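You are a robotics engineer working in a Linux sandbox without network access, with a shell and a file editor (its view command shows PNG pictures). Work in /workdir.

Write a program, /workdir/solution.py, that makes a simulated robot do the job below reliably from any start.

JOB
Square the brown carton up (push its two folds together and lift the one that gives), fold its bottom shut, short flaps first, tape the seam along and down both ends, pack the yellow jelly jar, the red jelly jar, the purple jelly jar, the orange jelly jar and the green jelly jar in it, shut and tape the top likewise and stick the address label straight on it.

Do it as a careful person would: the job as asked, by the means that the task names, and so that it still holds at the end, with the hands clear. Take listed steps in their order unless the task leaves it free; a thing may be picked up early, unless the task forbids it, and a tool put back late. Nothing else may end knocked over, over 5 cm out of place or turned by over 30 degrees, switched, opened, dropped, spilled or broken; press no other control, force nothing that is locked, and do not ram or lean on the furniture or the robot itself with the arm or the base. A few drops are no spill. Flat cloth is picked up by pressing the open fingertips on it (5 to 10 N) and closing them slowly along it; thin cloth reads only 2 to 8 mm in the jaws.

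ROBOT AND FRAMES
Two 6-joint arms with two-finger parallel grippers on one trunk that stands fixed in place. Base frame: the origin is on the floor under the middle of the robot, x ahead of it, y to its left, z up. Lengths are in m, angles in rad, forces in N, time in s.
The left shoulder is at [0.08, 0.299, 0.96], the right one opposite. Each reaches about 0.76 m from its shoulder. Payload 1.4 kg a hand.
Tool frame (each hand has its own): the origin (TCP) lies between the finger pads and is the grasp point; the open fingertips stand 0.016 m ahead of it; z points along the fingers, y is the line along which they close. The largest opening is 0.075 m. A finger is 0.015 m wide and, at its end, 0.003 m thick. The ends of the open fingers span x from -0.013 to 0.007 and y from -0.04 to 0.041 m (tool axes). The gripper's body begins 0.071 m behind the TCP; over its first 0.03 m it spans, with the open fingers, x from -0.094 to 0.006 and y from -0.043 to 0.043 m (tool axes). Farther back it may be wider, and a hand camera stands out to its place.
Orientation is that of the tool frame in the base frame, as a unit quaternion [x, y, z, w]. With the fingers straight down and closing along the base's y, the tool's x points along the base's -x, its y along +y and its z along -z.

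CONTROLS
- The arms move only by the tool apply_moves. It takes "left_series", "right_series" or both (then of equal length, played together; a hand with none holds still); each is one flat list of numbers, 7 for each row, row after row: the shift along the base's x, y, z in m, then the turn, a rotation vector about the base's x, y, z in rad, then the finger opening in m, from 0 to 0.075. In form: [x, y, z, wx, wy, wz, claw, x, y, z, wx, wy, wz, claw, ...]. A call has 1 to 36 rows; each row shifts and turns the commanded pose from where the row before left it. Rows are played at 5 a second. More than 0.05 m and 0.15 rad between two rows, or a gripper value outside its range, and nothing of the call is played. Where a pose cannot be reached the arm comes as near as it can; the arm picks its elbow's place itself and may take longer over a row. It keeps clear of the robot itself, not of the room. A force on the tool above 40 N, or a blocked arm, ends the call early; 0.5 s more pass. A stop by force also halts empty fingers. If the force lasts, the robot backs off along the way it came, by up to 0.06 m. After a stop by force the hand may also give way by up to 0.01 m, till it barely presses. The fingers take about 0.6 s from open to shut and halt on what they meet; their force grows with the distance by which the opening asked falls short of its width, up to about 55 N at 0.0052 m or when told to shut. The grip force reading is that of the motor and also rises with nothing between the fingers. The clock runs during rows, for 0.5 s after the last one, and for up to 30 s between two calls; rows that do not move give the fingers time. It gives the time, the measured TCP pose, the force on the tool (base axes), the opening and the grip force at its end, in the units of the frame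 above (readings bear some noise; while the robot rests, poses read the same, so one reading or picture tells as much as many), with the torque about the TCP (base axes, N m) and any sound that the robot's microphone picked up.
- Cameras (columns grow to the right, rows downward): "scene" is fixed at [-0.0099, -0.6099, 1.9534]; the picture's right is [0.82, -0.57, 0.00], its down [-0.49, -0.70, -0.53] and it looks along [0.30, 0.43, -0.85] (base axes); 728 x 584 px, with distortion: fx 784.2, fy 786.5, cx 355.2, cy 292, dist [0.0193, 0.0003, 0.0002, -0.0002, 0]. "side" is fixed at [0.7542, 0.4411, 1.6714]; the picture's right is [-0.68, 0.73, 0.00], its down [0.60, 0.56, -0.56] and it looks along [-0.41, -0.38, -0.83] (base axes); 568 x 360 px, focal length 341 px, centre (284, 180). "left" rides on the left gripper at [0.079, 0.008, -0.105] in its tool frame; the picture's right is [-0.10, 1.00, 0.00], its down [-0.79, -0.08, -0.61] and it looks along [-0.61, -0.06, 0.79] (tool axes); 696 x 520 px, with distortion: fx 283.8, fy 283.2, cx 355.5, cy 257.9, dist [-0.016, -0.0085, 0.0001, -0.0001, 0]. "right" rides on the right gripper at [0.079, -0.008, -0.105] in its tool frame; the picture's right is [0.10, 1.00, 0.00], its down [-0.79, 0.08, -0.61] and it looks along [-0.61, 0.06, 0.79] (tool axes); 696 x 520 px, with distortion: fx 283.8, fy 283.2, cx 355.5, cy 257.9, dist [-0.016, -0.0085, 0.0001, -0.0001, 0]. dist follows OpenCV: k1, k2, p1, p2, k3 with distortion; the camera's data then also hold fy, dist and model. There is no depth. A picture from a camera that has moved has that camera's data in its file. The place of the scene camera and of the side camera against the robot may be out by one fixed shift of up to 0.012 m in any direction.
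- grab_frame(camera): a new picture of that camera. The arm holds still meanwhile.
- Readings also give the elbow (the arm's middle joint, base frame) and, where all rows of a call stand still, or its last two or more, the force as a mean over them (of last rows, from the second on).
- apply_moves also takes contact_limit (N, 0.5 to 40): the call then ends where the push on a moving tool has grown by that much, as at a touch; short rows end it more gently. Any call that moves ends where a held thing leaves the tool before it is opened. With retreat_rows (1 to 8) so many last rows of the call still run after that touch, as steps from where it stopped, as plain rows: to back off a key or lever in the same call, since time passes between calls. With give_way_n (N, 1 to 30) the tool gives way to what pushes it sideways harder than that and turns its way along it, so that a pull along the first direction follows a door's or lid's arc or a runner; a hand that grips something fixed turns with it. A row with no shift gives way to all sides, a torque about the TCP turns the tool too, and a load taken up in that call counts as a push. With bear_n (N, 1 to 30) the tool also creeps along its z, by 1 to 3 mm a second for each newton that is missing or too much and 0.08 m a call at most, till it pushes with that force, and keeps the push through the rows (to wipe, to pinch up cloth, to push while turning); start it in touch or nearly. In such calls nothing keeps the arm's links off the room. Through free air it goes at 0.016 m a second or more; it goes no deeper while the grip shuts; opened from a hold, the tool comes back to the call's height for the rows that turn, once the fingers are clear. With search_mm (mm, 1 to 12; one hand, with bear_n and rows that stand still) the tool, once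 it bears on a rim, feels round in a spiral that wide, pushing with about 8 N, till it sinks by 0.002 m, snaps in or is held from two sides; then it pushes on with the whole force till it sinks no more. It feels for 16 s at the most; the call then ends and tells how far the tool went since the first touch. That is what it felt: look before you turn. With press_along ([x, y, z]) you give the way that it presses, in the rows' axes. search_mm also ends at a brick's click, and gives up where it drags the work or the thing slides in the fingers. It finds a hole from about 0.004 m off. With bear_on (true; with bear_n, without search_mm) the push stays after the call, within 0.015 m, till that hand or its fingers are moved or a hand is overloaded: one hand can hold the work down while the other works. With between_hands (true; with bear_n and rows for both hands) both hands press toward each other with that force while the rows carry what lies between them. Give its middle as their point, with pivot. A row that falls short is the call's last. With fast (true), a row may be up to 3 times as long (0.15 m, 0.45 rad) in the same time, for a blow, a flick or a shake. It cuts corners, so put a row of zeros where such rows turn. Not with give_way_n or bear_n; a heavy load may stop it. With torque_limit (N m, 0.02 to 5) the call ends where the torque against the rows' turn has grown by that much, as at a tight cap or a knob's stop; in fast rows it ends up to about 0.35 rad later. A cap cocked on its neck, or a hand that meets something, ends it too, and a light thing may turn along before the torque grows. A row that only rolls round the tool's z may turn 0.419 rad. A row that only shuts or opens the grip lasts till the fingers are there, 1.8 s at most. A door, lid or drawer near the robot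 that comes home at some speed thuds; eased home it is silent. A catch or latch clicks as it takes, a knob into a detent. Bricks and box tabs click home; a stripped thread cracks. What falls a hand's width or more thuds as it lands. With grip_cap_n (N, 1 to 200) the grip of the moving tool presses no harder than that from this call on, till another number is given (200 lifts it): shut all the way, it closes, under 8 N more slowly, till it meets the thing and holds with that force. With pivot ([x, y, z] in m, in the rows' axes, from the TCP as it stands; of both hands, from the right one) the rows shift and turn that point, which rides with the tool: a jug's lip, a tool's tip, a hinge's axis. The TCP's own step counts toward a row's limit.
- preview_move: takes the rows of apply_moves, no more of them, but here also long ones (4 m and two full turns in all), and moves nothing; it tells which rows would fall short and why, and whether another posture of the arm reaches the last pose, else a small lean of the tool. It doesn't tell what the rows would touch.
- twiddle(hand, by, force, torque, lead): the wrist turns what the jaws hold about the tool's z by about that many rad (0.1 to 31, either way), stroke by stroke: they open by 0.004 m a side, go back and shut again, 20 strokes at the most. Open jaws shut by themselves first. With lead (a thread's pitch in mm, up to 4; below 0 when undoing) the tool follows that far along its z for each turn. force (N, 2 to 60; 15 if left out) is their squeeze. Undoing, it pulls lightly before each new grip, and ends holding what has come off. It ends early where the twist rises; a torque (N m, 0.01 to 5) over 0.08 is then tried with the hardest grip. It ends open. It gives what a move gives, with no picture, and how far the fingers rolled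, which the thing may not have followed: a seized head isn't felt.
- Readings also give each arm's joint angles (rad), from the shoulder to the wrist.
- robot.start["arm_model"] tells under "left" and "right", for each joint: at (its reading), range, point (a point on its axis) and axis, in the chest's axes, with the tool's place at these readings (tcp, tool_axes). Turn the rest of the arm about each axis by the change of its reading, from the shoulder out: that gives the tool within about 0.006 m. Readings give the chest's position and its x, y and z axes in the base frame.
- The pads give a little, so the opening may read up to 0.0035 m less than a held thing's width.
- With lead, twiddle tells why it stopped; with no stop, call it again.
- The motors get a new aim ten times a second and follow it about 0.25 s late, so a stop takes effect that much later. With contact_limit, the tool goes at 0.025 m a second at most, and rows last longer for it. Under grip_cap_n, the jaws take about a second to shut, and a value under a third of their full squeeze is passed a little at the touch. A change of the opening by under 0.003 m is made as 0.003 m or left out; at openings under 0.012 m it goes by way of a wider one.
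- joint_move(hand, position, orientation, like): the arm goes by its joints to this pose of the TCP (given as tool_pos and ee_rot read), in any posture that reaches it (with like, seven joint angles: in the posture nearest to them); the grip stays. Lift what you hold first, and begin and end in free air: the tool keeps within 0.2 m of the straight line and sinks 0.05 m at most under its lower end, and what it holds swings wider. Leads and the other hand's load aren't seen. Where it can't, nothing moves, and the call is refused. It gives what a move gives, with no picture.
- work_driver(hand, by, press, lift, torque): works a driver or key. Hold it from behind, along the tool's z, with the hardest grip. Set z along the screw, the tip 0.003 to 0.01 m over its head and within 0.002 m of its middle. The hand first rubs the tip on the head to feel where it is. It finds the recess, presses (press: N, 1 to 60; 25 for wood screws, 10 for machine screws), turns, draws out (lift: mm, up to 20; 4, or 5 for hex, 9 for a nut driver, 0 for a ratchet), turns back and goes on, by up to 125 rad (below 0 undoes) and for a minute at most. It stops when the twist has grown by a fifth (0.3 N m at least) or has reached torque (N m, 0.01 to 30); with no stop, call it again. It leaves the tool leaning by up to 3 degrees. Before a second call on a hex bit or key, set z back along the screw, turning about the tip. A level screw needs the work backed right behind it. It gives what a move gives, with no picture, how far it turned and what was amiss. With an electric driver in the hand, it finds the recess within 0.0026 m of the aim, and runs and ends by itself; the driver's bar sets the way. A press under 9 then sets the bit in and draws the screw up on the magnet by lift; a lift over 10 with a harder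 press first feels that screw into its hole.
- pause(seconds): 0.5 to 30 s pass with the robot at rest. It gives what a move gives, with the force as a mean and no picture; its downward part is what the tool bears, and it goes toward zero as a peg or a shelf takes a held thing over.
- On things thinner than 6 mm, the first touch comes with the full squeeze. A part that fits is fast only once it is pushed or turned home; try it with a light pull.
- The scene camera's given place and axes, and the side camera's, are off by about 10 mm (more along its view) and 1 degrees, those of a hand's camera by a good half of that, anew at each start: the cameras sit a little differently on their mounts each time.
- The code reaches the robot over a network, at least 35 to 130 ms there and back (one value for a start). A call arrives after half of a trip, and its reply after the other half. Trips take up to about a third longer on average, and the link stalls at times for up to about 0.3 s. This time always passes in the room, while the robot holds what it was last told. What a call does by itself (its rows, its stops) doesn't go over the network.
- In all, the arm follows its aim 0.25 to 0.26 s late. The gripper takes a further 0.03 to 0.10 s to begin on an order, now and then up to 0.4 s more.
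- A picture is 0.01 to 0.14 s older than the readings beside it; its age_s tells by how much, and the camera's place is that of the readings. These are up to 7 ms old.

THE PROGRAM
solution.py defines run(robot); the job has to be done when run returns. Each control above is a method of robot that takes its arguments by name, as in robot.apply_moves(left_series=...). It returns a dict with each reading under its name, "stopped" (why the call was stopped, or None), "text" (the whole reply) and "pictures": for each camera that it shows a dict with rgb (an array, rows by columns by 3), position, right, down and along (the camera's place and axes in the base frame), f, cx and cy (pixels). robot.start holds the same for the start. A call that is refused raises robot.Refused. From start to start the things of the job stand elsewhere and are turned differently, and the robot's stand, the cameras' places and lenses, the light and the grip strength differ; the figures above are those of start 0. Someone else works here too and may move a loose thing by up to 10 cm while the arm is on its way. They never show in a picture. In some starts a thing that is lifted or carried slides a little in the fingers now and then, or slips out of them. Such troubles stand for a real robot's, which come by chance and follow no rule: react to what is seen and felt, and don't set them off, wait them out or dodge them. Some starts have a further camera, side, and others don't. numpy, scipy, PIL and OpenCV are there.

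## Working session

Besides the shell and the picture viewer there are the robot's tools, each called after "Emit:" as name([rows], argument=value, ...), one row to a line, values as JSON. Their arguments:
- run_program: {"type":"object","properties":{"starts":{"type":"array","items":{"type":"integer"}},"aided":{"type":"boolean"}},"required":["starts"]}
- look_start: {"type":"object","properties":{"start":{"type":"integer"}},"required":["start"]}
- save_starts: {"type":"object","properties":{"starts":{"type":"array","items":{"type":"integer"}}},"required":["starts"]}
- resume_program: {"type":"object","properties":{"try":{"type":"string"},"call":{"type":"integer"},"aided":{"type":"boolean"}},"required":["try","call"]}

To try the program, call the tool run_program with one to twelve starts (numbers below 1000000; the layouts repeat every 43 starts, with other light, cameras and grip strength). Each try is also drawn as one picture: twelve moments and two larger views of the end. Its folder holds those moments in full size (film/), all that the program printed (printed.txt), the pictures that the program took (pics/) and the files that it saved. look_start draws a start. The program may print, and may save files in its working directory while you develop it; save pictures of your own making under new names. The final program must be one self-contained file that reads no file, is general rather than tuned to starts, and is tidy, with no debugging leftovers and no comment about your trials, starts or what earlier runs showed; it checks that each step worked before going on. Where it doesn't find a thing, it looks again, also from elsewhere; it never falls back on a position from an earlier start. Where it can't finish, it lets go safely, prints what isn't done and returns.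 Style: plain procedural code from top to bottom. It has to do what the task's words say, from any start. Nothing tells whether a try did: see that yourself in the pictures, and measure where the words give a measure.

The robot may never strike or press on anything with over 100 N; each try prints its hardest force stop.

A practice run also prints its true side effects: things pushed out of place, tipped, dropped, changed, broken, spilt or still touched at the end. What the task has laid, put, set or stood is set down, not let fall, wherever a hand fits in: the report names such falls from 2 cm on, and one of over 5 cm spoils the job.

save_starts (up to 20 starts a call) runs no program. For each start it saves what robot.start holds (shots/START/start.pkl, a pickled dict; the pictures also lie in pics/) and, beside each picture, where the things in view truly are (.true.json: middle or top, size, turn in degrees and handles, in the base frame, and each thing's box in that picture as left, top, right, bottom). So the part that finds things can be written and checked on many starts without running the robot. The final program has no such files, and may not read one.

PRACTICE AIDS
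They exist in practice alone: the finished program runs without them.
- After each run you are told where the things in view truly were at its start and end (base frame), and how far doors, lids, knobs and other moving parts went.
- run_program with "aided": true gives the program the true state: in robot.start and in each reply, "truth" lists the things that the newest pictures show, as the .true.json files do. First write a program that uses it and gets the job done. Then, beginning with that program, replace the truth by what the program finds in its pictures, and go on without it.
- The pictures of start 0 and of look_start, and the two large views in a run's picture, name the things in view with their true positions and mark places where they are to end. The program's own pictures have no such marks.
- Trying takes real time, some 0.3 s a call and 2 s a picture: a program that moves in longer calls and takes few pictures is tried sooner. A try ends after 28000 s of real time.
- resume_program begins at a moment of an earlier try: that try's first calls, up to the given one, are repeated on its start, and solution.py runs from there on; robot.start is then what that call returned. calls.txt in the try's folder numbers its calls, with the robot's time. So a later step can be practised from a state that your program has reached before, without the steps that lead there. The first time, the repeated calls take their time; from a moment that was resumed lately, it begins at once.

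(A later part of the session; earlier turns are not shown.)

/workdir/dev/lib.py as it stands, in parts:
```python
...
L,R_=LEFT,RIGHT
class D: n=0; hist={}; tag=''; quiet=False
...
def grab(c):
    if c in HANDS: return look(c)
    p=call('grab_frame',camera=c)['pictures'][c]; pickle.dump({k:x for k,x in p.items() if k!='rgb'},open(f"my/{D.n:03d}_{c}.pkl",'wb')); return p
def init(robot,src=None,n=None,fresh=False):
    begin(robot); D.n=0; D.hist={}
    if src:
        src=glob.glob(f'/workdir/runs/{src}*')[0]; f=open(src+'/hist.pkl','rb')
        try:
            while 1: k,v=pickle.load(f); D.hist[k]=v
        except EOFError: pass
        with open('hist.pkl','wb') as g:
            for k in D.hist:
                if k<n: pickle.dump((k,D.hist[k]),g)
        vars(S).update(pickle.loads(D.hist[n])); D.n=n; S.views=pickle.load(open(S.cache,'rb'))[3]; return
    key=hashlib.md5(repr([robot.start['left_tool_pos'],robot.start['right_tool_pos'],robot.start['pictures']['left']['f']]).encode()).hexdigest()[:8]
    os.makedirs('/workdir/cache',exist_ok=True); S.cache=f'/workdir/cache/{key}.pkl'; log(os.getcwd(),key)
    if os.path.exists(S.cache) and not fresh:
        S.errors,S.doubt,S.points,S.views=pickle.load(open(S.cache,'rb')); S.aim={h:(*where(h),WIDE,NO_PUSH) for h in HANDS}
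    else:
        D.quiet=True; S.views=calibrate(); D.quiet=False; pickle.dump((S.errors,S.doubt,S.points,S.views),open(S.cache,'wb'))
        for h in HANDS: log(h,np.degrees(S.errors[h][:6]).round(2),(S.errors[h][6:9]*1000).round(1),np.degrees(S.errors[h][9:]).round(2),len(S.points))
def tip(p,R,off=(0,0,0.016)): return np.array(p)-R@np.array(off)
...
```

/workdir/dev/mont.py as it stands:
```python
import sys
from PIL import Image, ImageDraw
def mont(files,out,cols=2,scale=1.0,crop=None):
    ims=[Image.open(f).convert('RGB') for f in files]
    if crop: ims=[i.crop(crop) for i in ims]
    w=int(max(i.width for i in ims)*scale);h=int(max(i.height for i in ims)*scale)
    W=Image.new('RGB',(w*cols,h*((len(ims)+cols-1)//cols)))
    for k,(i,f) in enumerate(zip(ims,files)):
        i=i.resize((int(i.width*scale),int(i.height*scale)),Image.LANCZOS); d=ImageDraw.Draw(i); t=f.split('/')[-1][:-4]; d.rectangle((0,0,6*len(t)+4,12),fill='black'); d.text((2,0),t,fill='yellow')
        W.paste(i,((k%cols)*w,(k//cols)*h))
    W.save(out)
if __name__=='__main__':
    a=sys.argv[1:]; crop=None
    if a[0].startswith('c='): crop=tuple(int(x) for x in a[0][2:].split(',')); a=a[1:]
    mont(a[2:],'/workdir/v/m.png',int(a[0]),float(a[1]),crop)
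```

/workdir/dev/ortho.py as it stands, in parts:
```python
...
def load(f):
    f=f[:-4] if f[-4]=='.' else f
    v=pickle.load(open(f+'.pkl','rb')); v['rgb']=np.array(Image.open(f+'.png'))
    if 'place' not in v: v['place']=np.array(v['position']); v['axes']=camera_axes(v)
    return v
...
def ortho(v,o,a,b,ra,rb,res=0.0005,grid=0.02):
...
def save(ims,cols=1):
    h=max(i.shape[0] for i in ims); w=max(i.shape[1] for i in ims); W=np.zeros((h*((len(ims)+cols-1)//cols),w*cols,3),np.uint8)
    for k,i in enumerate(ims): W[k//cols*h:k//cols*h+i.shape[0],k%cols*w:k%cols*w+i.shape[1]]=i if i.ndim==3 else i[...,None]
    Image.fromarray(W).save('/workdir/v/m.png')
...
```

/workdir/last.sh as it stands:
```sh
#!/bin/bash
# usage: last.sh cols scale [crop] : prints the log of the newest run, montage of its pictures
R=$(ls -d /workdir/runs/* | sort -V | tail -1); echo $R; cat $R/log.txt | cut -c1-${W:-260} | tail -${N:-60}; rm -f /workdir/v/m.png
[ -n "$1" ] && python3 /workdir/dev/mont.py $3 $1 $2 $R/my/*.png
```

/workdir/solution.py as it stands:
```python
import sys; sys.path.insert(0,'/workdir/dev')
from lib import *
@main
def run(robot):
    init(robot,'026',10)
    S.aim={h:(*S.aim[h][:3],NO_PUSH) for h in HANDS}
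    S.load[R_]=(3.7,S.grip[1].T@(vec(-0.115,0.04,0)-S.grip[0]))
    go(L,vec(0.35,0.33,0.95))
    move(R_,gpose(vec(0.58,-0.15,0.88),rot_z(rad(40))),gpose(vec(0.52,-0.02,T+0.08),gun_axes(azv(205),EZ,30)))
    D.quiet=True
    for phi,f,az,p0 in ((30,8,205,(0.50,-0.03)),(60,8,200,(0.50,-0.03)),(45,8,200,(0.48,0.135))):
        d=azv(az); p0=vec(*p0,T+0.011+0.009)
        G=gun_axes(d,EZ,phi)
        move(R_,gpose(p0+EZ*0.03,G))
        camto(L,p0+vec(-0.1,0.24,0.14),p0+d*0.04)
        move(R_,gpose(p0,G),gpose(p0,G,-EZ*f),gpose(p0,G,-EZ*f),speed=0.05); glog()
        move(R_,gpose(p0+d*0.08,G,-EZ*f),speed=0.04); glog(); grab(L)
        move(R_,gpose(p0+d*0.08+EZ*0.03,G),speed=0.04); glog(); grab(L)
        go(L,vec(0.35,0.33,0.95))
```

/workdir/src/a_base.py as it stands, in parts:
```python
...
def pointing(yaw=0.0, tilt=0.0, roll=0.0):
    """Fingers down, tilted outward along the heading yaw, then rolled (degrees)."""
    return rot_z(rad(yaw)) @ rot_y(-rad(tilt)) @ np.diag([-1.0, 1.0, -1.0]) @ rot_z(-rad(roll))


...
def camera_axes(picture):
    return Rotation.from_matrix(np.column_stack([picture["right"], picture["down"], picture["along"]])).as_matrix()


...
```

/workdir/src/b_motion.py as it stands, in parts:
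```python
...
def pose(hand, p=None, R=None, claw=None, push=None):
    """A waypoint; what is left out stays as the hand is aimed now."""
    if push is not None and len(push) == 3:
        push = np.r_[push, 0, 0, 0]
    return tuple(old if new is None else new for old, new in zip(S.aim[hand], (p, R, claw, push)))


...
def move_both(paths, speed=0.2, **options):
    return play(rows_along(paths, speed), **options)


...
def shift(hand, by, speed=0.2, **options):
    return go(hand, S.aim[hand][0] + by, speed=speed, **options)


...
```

Emit:
resume_program(try="runs/026_start17", call=10)

```text
start 17: the program ran to its end; ended at 56 s after 26 calls; force stops 0; side effects: pc gun is still touched; picture: runs/029_start17/film.png
truly, at the start (base frame, m): brown carton middle [0.445, 0.085, 0.742], turned -90.0 degrees; jelly jar middle [0.331, 0.439, 0.772], turned 65.0 degrees; brown carton inside top [0.4, 0.085, 0.818], turned -90.0 degrees; jelly jar middle [0.409, 0.342, 0.772], turned -115.0 degrees; jelly jar middle [0.426, 0.441, 0.772], turned -154.0 degrees; jelly jar middle [0.51, -0.43, 0.772], turned -110.0 degrees; jelly jar middle [0.369, -0.496, 0.772], turned 27.0 degrees; address label middle [0.54, 0.305, 0.815], turned -90.0 degrees; red tape gun middle [0.489, -0.303, 0.769], turned 5.0 degrees; parcel twine middle [0.61, -0.49, 0.778], turned -90.0 degrees; brown carton right bottom flap middle [0.36, -0.1, 0.744], turned to -0.0 degrees (shut 90.0, open 0.0); gift tag box middle [0.57, 0.535, 0.755], turned -82.0 degrees; brown carton right wall middle [0.445, -0.1, 0.744], turned to 2.0 degrees (shut 90.0, open 0.0); brown carton back bottom flap middle [0.356, -0.065, 0.751], turned to 0.0 degrees (shut 90.0,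 open 0.0); brown carton back wall middle [0.445, -0.065, 0.751], turned to 178.0 degrees (shut 90.0, open 0.0); label feeder middle [0.566, 0.305, 0.777], turned -90.0 degrees
truly, at the end (base frame, m): brown carton middle [0.445, 0.085, 0.742], turned -90.0 degrees; jelly jar middle [0.331, 0.439, 0.772], turned 65.0 degrees; brown carton inside top [0.4, 0.085, 0.818], turned -90.0 degrees; jelly jar middle [0.409, 0.342, 0.772], turned -115.0 degrees; jelly jar middle [0.426, 0.441, 0.772], turned -154.0 degrees; jelly jar middle [0.51, -0.43, 0.772], turned -110.0 degrees; jelly jar middle [0.369, -0.496, 0.772], turned 27.0 degrees; address label middle [0.54, 0.305, 0.815], turned -90.0 degrees; red tape gun middle [0.334, 0.08, 0.919], turned 18.0 degrees; brown carton front bottom flap middle [0.356, 0.085, 0.742], turned to 0.0 degrees (shut 90.0, open 0.0); brown carton left bottom flap middle [0.36, 0.12, 0.748], turned to 0.0 degrees (shut 90.0, open 0.0); brown carton back bottom flap middle [0.356, -0.065, 0.751], turned to 0.0 degrees (shut 90.0, open 0.0); brown carton left wall middle [0.445, 0.12, 0.748], turned to 2.0 degrees (shut 90.0, open 0.0); brown carton right bottom flap middle [0.36, -0.1, 0.744], turned to 0.0 degrees (shut 90.0, open 0.0); label feeder middle [0.566, 0.305, 0.777], turned -90.0 degrees; brown carton back wall middle [0.445, -0.065, 0.751], turned to 178.0 degrees (shut 90.0, open 0.0)
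truly, parts that move: brown carton right bottom flap turns from 90 (shut) to 0 (open) degrees: -0 at the start, -0 to -0 on the way, 0 at the end; brown carton right wall turns from 90 (shut) to 0 (open) degrees: 2 at the start, 2 to 2 on the way, 2 at the end; brown carton back bottom flap turns from 90 (shut) to 0 (open) degrees: 0 at the start, 0 to 0 on the way, 0 at the end; brown carton back wall turns from 90 (shut) to 0 (open) degrees: 178 at the start, 178 to 178 on the way, 178 at the end; brown carton front bottom flap turns from 90 (shut) to 0 (open) degrees: 0 at the start, 0 to 0 on the way, 0 at the end; brown carton left bottom flap turns from 90 (shut) to 0 (open) degrees: 0 at the start, 0 to 0 on the way, 0 at the end; brown carton left wall turns from 90 (shut) to 0 (open) degrees: 2 at the start, 2 to 2 on the way, 2 at the end; brown carton front top flap turns from 90 (shut) to 0 (open) degrees: 0 at the start, 0 to 0 on the way, 0 at the end
```

```bash
cd /workdir && ./last.sh 3 1.5 c=180,60,520,340
```

```text
/workdir/runs/029_start17
#11 [14] L[0.349 0.329 0.951] e[-1 -1 1] r0 F[-3 -3 -1] o75 g0 
#12 [19] R[0.378 -0.091 0.937] e[2 0 -8] r2 F[3 -2 -4] o22 g56 
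  gun  [ 0.503 -0.027  0.758] ga [ 0.79  0.37 -0.49] F [ 0.9 -0.1  4.5] M [0.38, -0.96, -0.08] []
  gun  [ 0.435 -0.059  0.758] ga [ 0.8   0.37 -0.48] F [0.9 0.8 3. ] M [0.52, -1.01, -0.05] []
  gun  [ 0.422 -0.063  0.775] ga [ 0.77  0.37 -0.52] F [-1.6  0.5 -4.6] M [-0.29, 0.32, 0.03] []
  gun  [ 0.502 -0.031  0.759] ga [ 0.47  0.17 -0.87] F [-2.1 -0.4  5.9] M [0.04, -0.36, -0.07] []
  gun  [ 0.438 -0.052  0.758] ga [ 0.5   0.18 -0.85] F [1.9 0.1 4. ] M [0.26, -0.6, -0.06] []
  gun  [ 0.42  -0.058  0.778] ga [ 0.46  0.16 -0.87] F [-1.  -0.1 -5.1] M [-0.11, 0.18, 0.05] []
  gun  [0.478 0.134 0.754] ga [ 0.66  0.23 -0.72] F [ 0.  -0.4  3.5] M [0.17, -0.69, 0.01] []
  gun  [0.416 0.106 0.756] ga [ 0.69  0.23 -0.69] F [2.1 0.8 3.5] M [0.21, -0.85, -0.01] []
  gun  [0.404 0.104 0.778] ga [ 0.66  0.23 -0.72] F [-0.4  0.1 -7.2] M [-0.11, 0.24, 0.06] []
```

View /workdir/v/m.png

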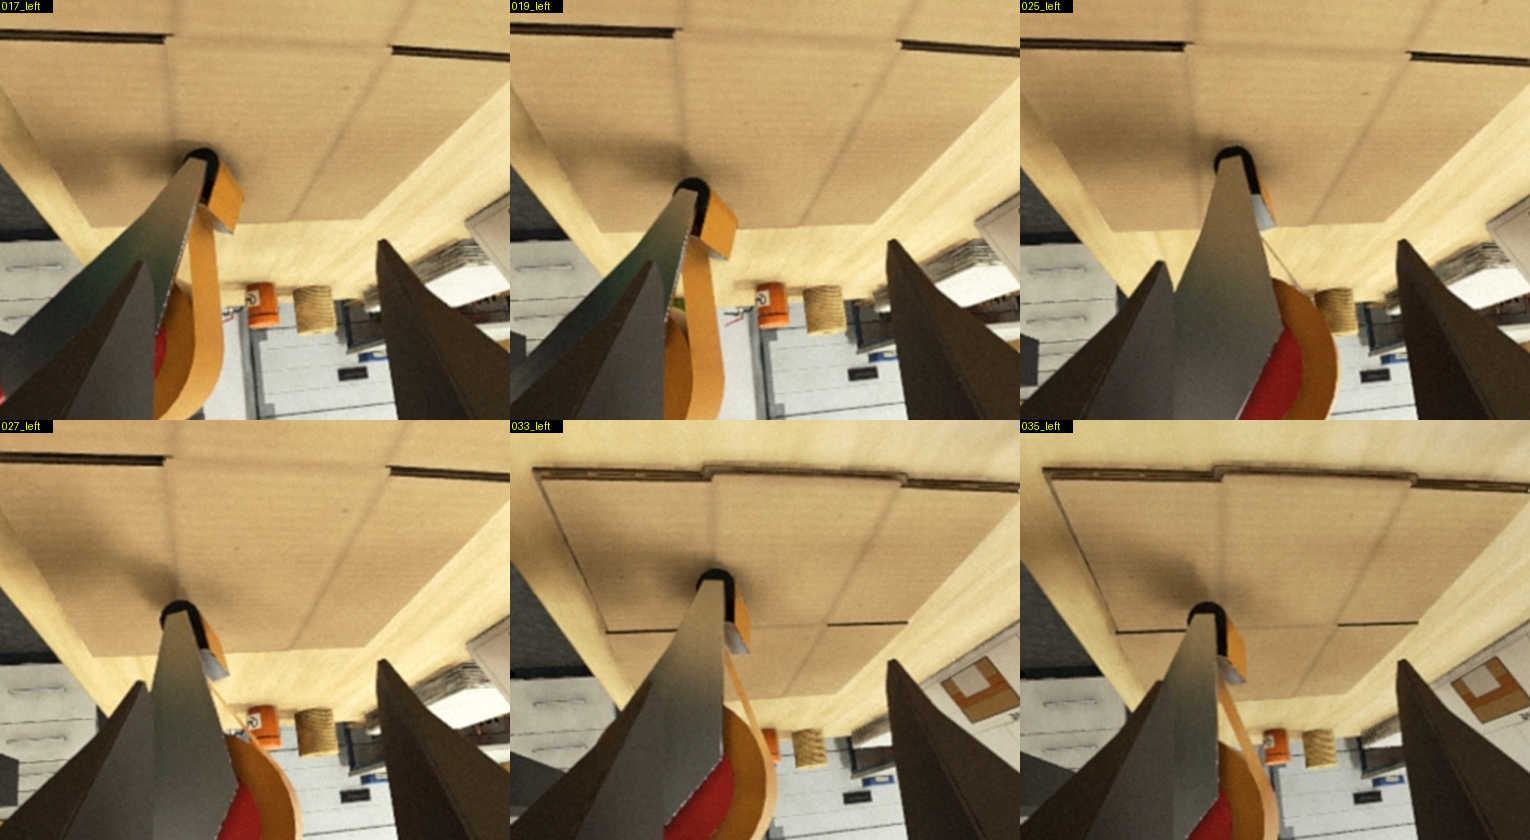

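```bash
cd /workdir
cat runs/020_start17/solution.py; cat runs/020_start17/log.txt | cut -c1-200; cat runs/021_start17/solution.py
```

```text
import sys; sys.path.insert(0,'/workdir/dev')
from lib import *
@main
def run(robot):
    init(robot)
    RL=pointing(0,33,-90); RR=pointing(90,42,-90)
    move_both({L:[pose(L,vec(0.30,0.12,0.88),RL,0.0)],R_:[pose(R_,vec(0.33,-0.22,0.88),RR,0.0)]})
    move_both({L:[pose(L,tip([0.308,0.07,T+0.008],RL))],R_:[pose(R_,tip([0.335,-0.19,T+0.005],RR))]},speed=0.1); settle(L,R_)
    go(L,tip([0.325,0.07,T+0.008],RL),speed=0.02)
    go(L,tip([0.325,0.07,T+0.004],RL),speed=0.02); go(L,push=vec(3,0,-20)); grab(L)
    go(R_,tip([0.335,-0.168,T+0.003],RR),speed=0.02)
    move_both({R_:[pose(R_,push=vec(0,8,-2))],L:[pose(L,push=vec(3,-4,-20))]})
    for a in (6,12,20,30,40,50):
        go(R_,tip([0.335,-0.021-0.145*np.cos(rad(a)),T-0.003+0.145*np.sin(rad(a))],RR),push=vec(0,8,0),speed=0.03)
    grab('side'); grab(L); grab(R_)
    go(R_,push=NO_PUSH)
    shift(R_,[0,-0.06,0],speed=0.03);  grab('side'); show([L])
/workdir/runs/020_start17 28463ddb
#1 [3] L[0.299 0.123 0.881] e[-1 3 1] r1 F[1 -1 1] o0 g41 R[0.331 -0.223 0.881] e[1 -3 1] r1 F[-1 0 1] o0 g41 C[0.445 0.085 0.742] y-90 t0 bb:0 bw:178 fb:0 lb:0 lw:2 rb:-0 rw:2
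#2 [6] L[0.3 0.073 0.757] e[1 3 1] r0 F[-2 2 2] o0 g41 R[0.336 -0.203 0.752] e[1 -2 1] r1 F[0 -1 1] o0 g41 C[0.445 0.085 0.742] y-90 t0 bb:0 bw:178 fb:0 lb:0 lw:2 rb:-0 rw:2
#3 [6] settle L[0.299 0.069 0.756] e[0 -1 0] r0 F[0 1 0] o0 g41 R[0.336 -0.201 0.751] e[1 0 0] r1 F[-1 0 0] o0 g41 C[0.445 0.085 0.742] y-90 t0 bb:0 bw:178 fb:0 lb:0 lw:2 rb:-0 rw:2
#4 [8] L[0.314 0.068 0.756] e[-2 -2 1] r0 F[0 1 1] o0 g41 C[0.445 0.085 0.742] y-90 t0 bb:0 bw:178 fb:0 lb:0 lw:2 rb:-0 rw:2
#5 [9] L[0.314 0.068 0.753] e[-2 -2 1] r0 F[-1 3 2] o0 g41 C[0.445 0.085 0.742] y-90 t0 bb:0 bw:178 fb:0 lb:0 lw:2 rb:-0 rw:2
#6 [11] L[0.312 0.069 0.749] e[-4 -1 -3] r1 F[-3 -1 18] o0 g41 C[0.445 0.085 0.742] y-90 t0 bb:0 bw:178 fb:-0 lb:0 lw:2 rb:-0 rw:2
#8 [14] R[0.338 -0.18 0.749] e[3 -1 0] r0 F[0 0 1] o0 g41 C[0.445 0.085 0.742] y-90 t0 bb:0 bw:178 fb:-0 lb:0 lw:2 rb:-0 rw:2
#9 [15] R[0.337 -0.175 0.75 ] e[2 4 0] r1 F[0 -5 -1] o0 g40 L[0.313 0.067 0.75 ] e[-4 -3 -2] r1 F[-3 4 19] o0 g41 C[0.445 0.085 0.742] y-90 t0 bb:0 bw:178 fb:-0 lb:0 lw:2 rb:-0 rw:2
#10 [16] R[0.335 -0.174 0.756] e[0 2 -2] r1 F[0 -8 -2] o0 g41 C[0.445 0.085 0.742] y-90 t0 bb:-0 bw:177 fb:-0 lb:0 lw:3 rb:-0 rw:3
#11 [17] R[0.336 -0.173 0.772] e[1 1 -1] r1 F[0 -8 -1] o0 g41 C[0.445 0.085 0.742] y-90 t0 bb:-0 bw:171 fb:-0 lb:0 lw:9 rb:-0 rw:9
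#12 [19] R[0.336 -0.168 0.791] e[1 0 -2] r1 F[0 -10 0] o0 g41 C[0.445 0.085 0.742] y-90 t0 bb:-0 bw:163 fb:-0 ft:0 lb:0 lw:17 rb:-0 rw:17
#13 [20] R[0.335 -0.157 0.817] e[0 0 1] r1 F[-2 -8 2] o0 g41 C[0.445 0.085 0.742] y-90 t1 bb:0 bw:152 fb:1 ft:0 lb:0 lw:28 rb:0 rw:28
#14 [22] R[0.331 -0.139 0.841] e[-4 4 4] r3 F[-1 -7 2] o0 g41 C[0.445 0.085 0.744] y-90 t3 bb:-0 bw:140 fb:2 ft:0 lb:-0 lw:40 rb:0 rw:40
#15 [24] R[0.329 -0.115 0.864] e[-6 10 10] r4 F[2 -6 2] o0 g40 C[0.445 0.085 0.744] y-90 t3 bb:-0 bw:127 fb:3 ft:-0 lb:-0 lw:53 rb:1 rw:53
#19 [26] R[0.332 -0.125 0.856] e[-3 -1 1] r1 F[1 -2 1] o0 g41 C[0.445 0.085 0.743] y-90 t2 bb:-0 bw:133 fb:2 ft:-0 lb:-0 lw:47 rb:1 rw:47
#20 [29] R[0.335 -0.182 0.854] e[0 3 -1] r0 F[-2 1 -1] o0 g41 C[0.445 0.085 0.742] y-90 t0 bb:-1 bw:163 fb:-0 ft:0 lb:-0 lw:17 rb:1 rw:17
#21 [29] L[0.313 0.067 0.749] e[-4 -3 -3] r1 F[-2 4 19] o0 g42 C[0.445 0.085 0.742] y-90 t0 bb:-1 bw:163 fb:-0 ft:0 lb:-0 lw:17 rb:1 rw:17
import sys; sys.path.insert(0,'/workdir/dev')
from lib import *
@main
def run(robot):
    init(robot,'020',15)
    RR=S.aim[R_][1]
    def arc(a,f): go(R_,tip([0.335,-0.021-0.145*np.cos(rad(a)),T-0.006+0.145*np.sin(rad(a))],RR),push=vec(0,f,0),speed=0.05)
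    for a in (65,80,95): arc(a,5)
    for a,f in ((80,2),(65,0),(50,0),(40,0)): arc(a,f)
    for a in (60,80,95,105,115,125): arc(a,5)
    grab('side'); grab('scene')
    for a,f in ((115,2),(100,0),(85,0),(70,0)): arc(a,f)
    grab('side'); show([L])
```

```bash
cd /workdir && tail -4 runs/021_start17/log.txt | cut -c1-200; python3 - <<'EOF'
s=open('/workdir/dev/lib.py').read()
s=s.replace("vars(S).update(pickle.loads(D.hist[n])); D.n=n;","vars(S).update(pickle.loads(D.hist[n])); S.aim={h:(*a[:3],np.r_[a[3],0,0,0][:6]) for h,a in S.aim.items()}; D.n=n;")
open('/workdir/dev/lib.py','w').write(s)
EOF
cat > solution.py <<'EOF'
import sys; sys.path.insert(0,'/workdir/dev')
from lib import *
@main
def run(robot):
    init(robot,'020',15)
    RR=S.aim[R_][1]; D.quiet=True
    def arc(a,f): go(R_,tip([0.335,-0.021-0.145*np.cos(rad(a)),T-0.006+0.145*np.sin(rad(a))],RR),push=vec(0,f,0),speed=0.08)
    for a in (65,80,95,105,115): arc(a,5)
    for a,f in ((100,2),(85,0),(70,0),(50,0)): arc(a,f)
    D.quiet=False
    go(R_,vec(0.33,-0.22,0.87))
    RR=pointing(70,78,90); RL=pointing(-50,55,-90)
    go(L,push=NO_PUSH); shift(L,vec(-0.01,0,0.01))
    move_both({R_:[pose(R_,vec(0.36,-0.22,0.88),pointing(60,60,0)),pose(R_,tip([0.36,-0.18,T+0.07],RR),RR)],L:[pose(L,tip([0.31,0.09,T+0.015],RL),RL)]})
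    go(L,tip([0.335,0.08,T+0.008],RL),speed=0.05); go(L,tip([0.335,0.08,T+0.004],RL),push=vec(0,-3,-18)); grab('side')
    for a in (40,55,70,85,92):
        go(R_,tip([0.368,-0.03-0.11*np.cos(rad(a)),T+0.11*np.sin(rad(a))],RR),push=vec(0,3.5,0),speed=0.05)
    grab('side'); grab('scene'); grab(R_); grab(L)
EOF
```

```text
#32 [46] R[0.329 0.002 0.888] e[-6 8 5] r3 F[2 1 1] o0 g41 C[0.445 0.085 0.742] y-90 t0 bb:-1 bw:82 fb:-0 ft:0 lb:-0 lw:98 rb:-2 rw:98
#33 [48] R[0.331 -0.039 0.889] e[-4 5 4] r2 F[2 1 1] o0 g41 C[0.445 0.085 0.742] y-90 t0 bb:-1 bw:97 fb:-0 ft:0 lb:-0 lw:83 rb:-2 rw:83
#34 [49] R[0.332 -0.078 0.877] e[-3 3 0] r1 F[1 -1 0] o0 g41 C[0.445 0.085 0.742] y-90 t0 bb:-0 bw:113 fb:-0 ft:0 lb:-0 lw:67 rb:-3 rw:67
#35 [49] L[0.313 0.067 0.749] e[-4 -3 -3] r1 F[-4 4 19] o0 g41 C[0.445 0.085 0.742] y-90 t0 bb:-0 bw:113 fb:-0 ft:0 lb:-0 lw:67 rb:-3 rw:67
```

Emit:
resume_program(try="runs/020_start17", call=15, aided=true)

```text
start 17: the program ran to its end; ended at 53 s after 25 calls; force stops 0; side effects: pc carton front bottom is still touched; picture: runs/030_start17/film.png
truly, at the start (base frame, m): brown carton middle [0.445, 0.085, 0.742], turned -90.0 degrees; jelly jar middle [0.331, 0.439, 0.772], turned 65.0 degrees; brown carton inside top [0.4, 0.085, 0.818], turned -90.0 degrees; jelly jar middle [0.409, 0.342, 0.772], turned -115.0 degrees; jelly jar middle [0.426, 0.441, 0.772], turned -154.0 degrees; jelly jar middle [0.51, -0.43, 0.772], turned -110.0 degrees; jelly jar middle [0.369, -0.496, 0.772], turned 27.0 degrees; address label middle [0.54, 0.305, 0.815], turned -90.0 degrees; red tape gun middle [0.489, -0.303, 0.769], turned 5.0 degrees; parcel twine middle [0.61, -0.49, 0.778], turned -90.0 degrees;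 brown carton right bottom flap middle [0.36, -0.1, 0.744], turned to -0.0 degrees (shut 90.0, open 0.0); gift tag box middle [0.57, 0.535, 0.755], turned -82.0 degrees; brown carton right wall middle [0.445, -0.1, 0.744], turned to 2.0 degrees (shut 90.0, open 0.0); brown carton back bottom flap middle [0.356, -0.065, 0.751], turned to 0.0 degrees (shut 90.0, open 0.0); brown carton back wall middle [0.445, -0.065, 0.751], turned to 178.0 degrees (shut 90.0, open 0.0); label feeder middle [0.566, 0.305, 0.777], turned -90.0 degrees
truly, at the end (base frame, m): brown carton middle [0.445, 0.085, 0.742], turned -90.0 degrees; jelly jar middle [0.331, 0.439, 0.772], turned 65.0 degrees; brown carton inside top [0.401, 0.085, 0.818], turned -90.0 degrees; jelly jar middle [0.409, 0.342, 0.772], turned -115.0 degrees; jelly jar middle [0.426, 0.441, 0.772], turned -154.0 degrees; jelly jar middle [0.51, -0.43, 0.772], turned -110.0 degrees; jelly jar middle [0.369, -0.496, 0.772], turned 27.0 degrees; address label middle [0.54, 0.305, 0.815], turned -90.0 degrees; brown carton front bottom flap middle [0.357, 0.085, 0.742], turned to -0.0 degrees (shut 90.0, open 0.0); brown carton back bottom flap middle [0.357, -0.021, 0.852], turned to -0.4 degrees (shut 90.0, open 0.0); brown carton left bottom flap middle [0.36, 0.143, 0.798], turned to -0.0 degrees (shut 90.0, open 0.0); brown carton right bottom flap middle [0.36, -0.08, 0.794], turned to -1.5 degrees (shut 90.0, open 0.0); brown carton back wall middle [0.445, -0.021, 0.851], turned to 135.2 degrees (shut 90.0, open 0.0); brown carton left wall middle [0.445, 0.143, 0.798], turned to 44.8 degrees (shut 90.0, open 0.0); brown carton right wall middle [0.445, -0.079, 0.795], turned to 44.8 degrees (shut 90.0, open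 0.0); brown carton back top flap middle [0.534, -0.021, 0.851], turned to 0.0 degrees (shut 90.0, open 0.0)
truly, parts that move: brown carton right bottom flap turns from 90 (shut) to 0 (open) degrees: -0 at the start, -2.7 to 2.7 on the way, -1.5 at the end; brown carton right wall turns from 90 (shut) to 0 (open) degrees: 2 at the start, 2 to 113.9 on the way, 44.8 at the end; brown carton back bottom flap turns from 90 (shut) to 0 (open) degrees: 0 at the start, -1 to 0 on the way, -0.4 at the end; brown carton back wall turns from 90 (shut) to 0 (open) degrees: 178 at the start, 66.1 to 178 on the way, 135.2 at the end; brown carton front bottom flap turns from 90 (shut) to 0 (open) degrees: 2.8 at the start, -0.1 to 2.8 on the way, -0 at the end; brown carton left bottom flap turns from 90 (shut) to 0 (open) degrees: -0 at the start, -0 to -0 on the way, -0 at the end; brown carton left wall turns from 90 (shut) to 0 (open) degrees: 53.3 at the start, 44.8 to 113.9 on the way, 44.8 at the end; brown carton front top flap turns from 90 (shut) to 0 (open) degrees: -0 at the start, -0 to -0 on the way, 0 at the end
```

```bash
cd /workdir && ./last.sh 3 0.75
```

```text
/workdir/runs/030_start17
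#25 [36] R[0.328 -0.217 0.868] e[-2 3 -2] r0 F[0 1 -1] o0 g41 C[0.445 0.085 0.742] y-90 t0 bb:-0 bw:135 fb:-0 ft:0 lb:-0 lw:45 rb:-2 rw:45
#26 [38] L[0.314 0.068 0.752] e[-2 -2 0] r0 F[-1 1 1] o0 g40 C[0.445 0.085 0.742] y-90 t0 bb:-0 bw:135 fb:-0 ft:0 lb:-0 lw:45 rb:-2 rw:45
#27 [39] L[0.308 0.067 0.76 ] e[2 -3 -2] r0 F[2 -2 -2] o0 g41 C[0.445 0.085 0.742] y-90 t0 bb:-0 bw:135 fb:-0 ft:0 lb:-0 lw:45 rb:-2 rw:45
  !reserve right -0.28 [-0.19  0.79  2.81 -1.1   1.26 -2.34]
  !reserve left -0.15 [-0.82  0.91  2.94 -1.68 -0.1   1.59]
#28 [41] R[0.35 -0.221 0.875] e[-5 -26 68] r123 F[3 -1 0] o0 g41 L[0.303 0.082 0.761] e[1 -18 3] r27 F[-1 -1 -1] o0 g41 left hand out of reach, :row 7 (row 7: the arm would meet the robot's body; short by 0.003 m and 0.087 rad) C[0.445 0.085 0.742] y-90 t0 bb:
  !reserve left -0.1 [-0.8   0.9   2.91 -1.63 -0.11  1.6 ]
#29 [42] L[0.34 0.058 0.779] e[14 -32 27] r26 F[-2 1 0] o0 g41 C[0.445 0.085 0.742] y-90 t0 bb:-0 bw:135 fb:-0 ft:0 lb:-0 lw:45 rb:-2 rw:45
  !reserve left -0.03 [-0.76  0.91  2.84 -1.57 -0.14  1.62]
#30 [44] L[0.326 0.071 0.754] e[0 -20 6] r28 F[-1 2 9] o0 g41 left hand out of reach, :row 5 (row 5: the arm would meet the robot's body; short by 0.013 m and 0.052 rad) C[0.445 0.085 0.742] y-90 t0 bb:-0 bw:135 fb:-0 ft:0 lb:-0 lw:45 rb:-2 rw:45
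  !reserve right -0.19 [ 0.14  0.98  2.8  -1.72  0.99 -1.86]
#32 [46] R[0.336 -0.146 0.859] e[-27 -17 50] r116 F[-1 -1 0] o0 g41 C[0.445 0.085 0.742] y-90 t0 bb:-0 bw:135 fb:-0 ft:0 lb:-0 lw:45 rb:-2 rw:45
  !reserve right -0.18 [ 0.17  0.95  2.81 -1.72  0.96 -1.83]
#33 [47] R[0.341 -0.124 0.878] e[-22 -16 50] r114 F[-3 -1 -2] o0 g41 C[0.445 0.085 0.742] y-90 t0 bb:-0 bw:135 fb:-0 ft:0 lb:-0 lw:45 rb:-2 rw:45
  !reserve right -0.15 [ 0.27  0.85  2.82 -1.68  0.87 -1.77]
#34 [49] R[0.345 -0.097 0.898] e[-18 -15 57] r111 F[-2 0 -2] o0 g41 C[0.445 0.085 0.742] y-90 t0 bb:-0 bw:135 fb:-0 ft:0 lb:-0 lw:45 rb:-2 rw:45
  !reserve right -0.1 [ 0.39  0.78  2.81 -1.64  0.76 -1.72]
#35 [50] R[0.348 -0.068 0.915] e[-15 -14 67] r109 F[-2 -2 0] o0 g41 C[0.445 0.085 0.742] y-90 t0 bb:-0 bw:135 fb:-0 ft:0 lb:-0 lw:45 rb:-2 rw:45
  !reserve right -0.06 [ 0.49  0.75  2.77 -1.6   0.66 -1.68]
#36 [51] R[0.348 -0.053 0.918] e[-14 -13 70] r109 F[-2 -1 0] o0 g41 C[0.445 0.085 0.742] y-90 t0 bb:-0 bt:0 bw:135 fb:-0 lb:-0 lw:45 rb:-2 rw:45
```

View /workdir/v/m.png

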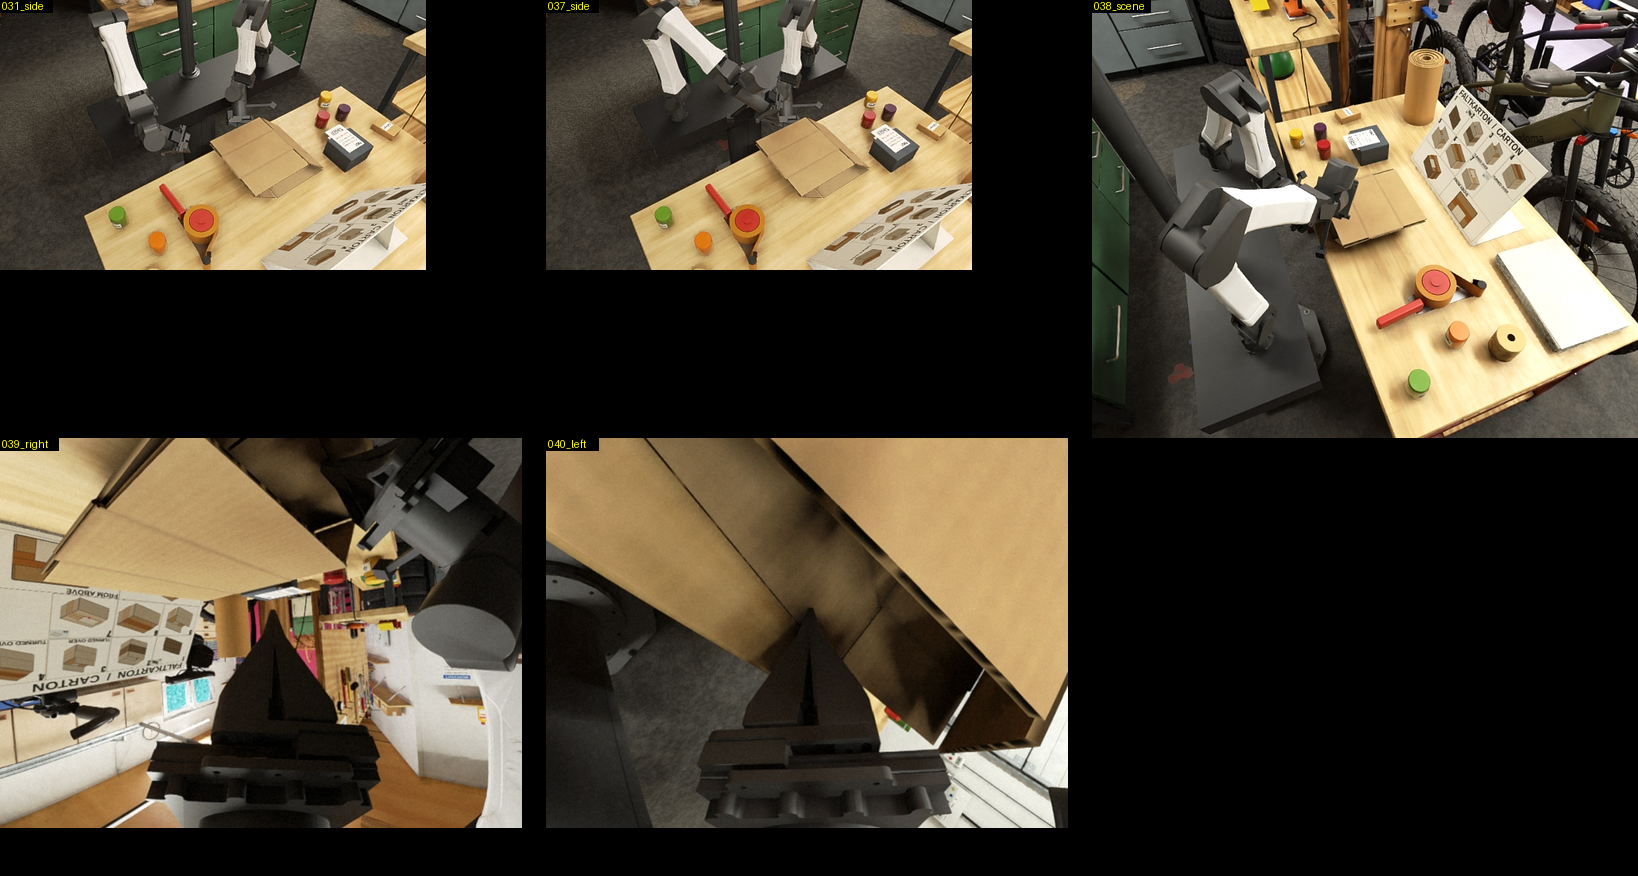

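```bash
cd /workdir && for r in 022 023; do cat runs/${r}_start17/solution.py | tail -12; cut -c1-150 runs/${r}_start17/log.txt | sed 's/C\[.*y-90//' | tail -12; done
```

```text
@main
def run(robot):
    init(robot,'021',28)
    RR=S.aim[R_][1]
    def P(a,f,r=0.145): return pose(R_,tip([0.335,-0.021-r*np.cos(rad(a)),T-0.006+r*np.sin(rad(a))],RR),push=vec(0,f,0))
    def back():
        move(R_,P(110,0),P(90,0),P(70,0),P(50,0),speed=0.1); move(R_,P(30,0),P(25,0,0.19),speed=0.1)
        for k in range(2): call('pause',seconds=3); show([R_])
    back()
    for hold in (20,):
        move(R_,P(20,0,0.17),P(25,0,0.145),P(40,3),P(60,5),P(80,5),P(100,5),P(112,5),speed=0.1); call('pause',seconds=hold); show([R_]); back()
    grab('side')
#29 [46] R[0.334 -0.122 0.852] e[-1 3 1] r0 F[1 1 1] o0 g41  t0 bb:-0 bw:132 fb:-0 lb:-0 lw:48 rb:-3 rt:-0 rw:48
#30 [47] R[0.334 -0.201 0.82 ] e[-1 3 -1] r0 F[-1 1 0] o0 g40  t0 bb:-1 bw:146 fb:-0 lb:-0 lw:34 rb:-2 rw:34
#31 [51] R[0.334 -0.201 0.82 ] e[-1 3 -1] r0 F[-1 1 0] o0 g41  t0 bb:-1 bw:146 fb:-0 lb:-0 lw:34 rb:-2 rw:34
#32 [55] R[0.334 -0.201 0.82 ] e[-1 3 -1] r0 F[-1 1 0] o0 g42  t0 bb:-1 bw:146 fb:-0 lb:-0 lw:34 rb:-2 rw:34
#33 [59] R[0.333 0.032 0.884] e[-2 9 9] r3 F[0 -2 0] o0 g41  t0 bb:-1 bw:68 fb:-0 lb:-0 lw:112 rb:1 rt:-0 rw:112
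#34 [79] R[0.333 0.033 0.884] e[-2 10 9] r3 F[-1 -2 0] o0 g41  t0 bb:-1 bw:67 fb:-0 lb:-0 lw:113 rb:1 rt:-0 rw:113
#35 [82] R[0.336 -0.121 0.854] e[1 4 3] r1 F[1 1 1] o0 g41  t1 bb:-1 bw:131 fb:1 lb:-0 lw:49 rb:-2 rt:-0 rw:49
#36 [84] R[0.334 -0.201 0.821] e[-1 3 0] r0 F[2 2 0] o0 g41  t0 bb:-0 bw:141 fb:-0 lb:-0 lw:39 rb:-2 rw:39
#37 [88] R[0.334 -0.201 0.821] e[-1 3 0] r0 F[-1 1 0] o0 g40  t0 bb:-0 bw:141 fb:-0 lb:-0 lw:39 rb:-2 rw:39
#38 [91] R[0.334 -0.201 0.821] e[-1 2 0] r0 F[-1 1 0] o0 g41  t0 bb:-0 bw:141 fb:-0 lb:-0 lw:39 rb:-2 rw:39
    v=S.views[0 if h==L else 1]; m,A=v['mount']
    z=unit(np.array(target)-c); best=None
    for a in range(0,360,10):
        x=unit(np.cross(z,[np.cos(rad(a)),np.sin(rad(a)),0.01])); C=np.column_stack([x,np.cross(z,x),z])@rot_x(rad(-up)); R=C@A.T; p=c-R@m
        s=min(reserve(h,p,R),0.3)-abs(rotvec(R@S.aim[h][1].T)).sum()*0.02
        if (p+R@TIP)[2]>0.82 and (best is None or s>best[0]): best=(s,p,R)
    log(best[0]); go(h,best[1],best[2],0.075); look(h)
@main
def run(robot):
    init(robot)
    for c,t in (((0.49,-0.30,0.99),(0.50,-0.30,0.77)),((0.57,-0.30,0.95),(0.59,-0.30,0.77)),((0.55,-0.17,0.93),(0.59,-0.30,0.77)),((0.55,-0.45,0.93),(0.59,-0.30,0.77)),((0.42,-0.45,0.93),(0.45,-0.31,0.77)),((0.40,-0.2,0.93),(0.45,-0.31,0.77))):
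        camto(R_,np.array(c),t,18)
Traceback (most recent call last):
  File "/workdir/dev/lib.py", line 73, in run
    try: f(robot)
         ~^^^^^^^
  File "solution.py", line 15, in run
    camto(R_,np.array(c),t,18)
    ~~~~~^^^^^^^^^^^^^^^^^^^^^
  File "solution.py", line 10, in camto
    log(best[0]); go(h,best[1],best[2],0.075); look(h)
        ~~~~^^^
TypeError: 'NoneType' object is not subscriptable
```

```bash
cd /workdir && cat > /tmp/q.py <<'EOF'
import sys; sys.path.insert(0,'/workdir/dev')
from ortho import *
d=pickle.load(open('/workdir/shots/17/start.pkl','rb')); ims=[]
for c in ('scene','side'):
    v=dict(d['pictures'][c]); v['place']=np.array(v['position']); v['axes']=camera_axes(v)
    ims.append(ortho(v,(0,0,0.893),(0,-1,0),(-1,0,0),(-0.6,0.6),(-0.35,0.25),0.0016,0.1))
save(ims,2)
EOF
python3 /tmp/q.py
```

```text
(no output)
```

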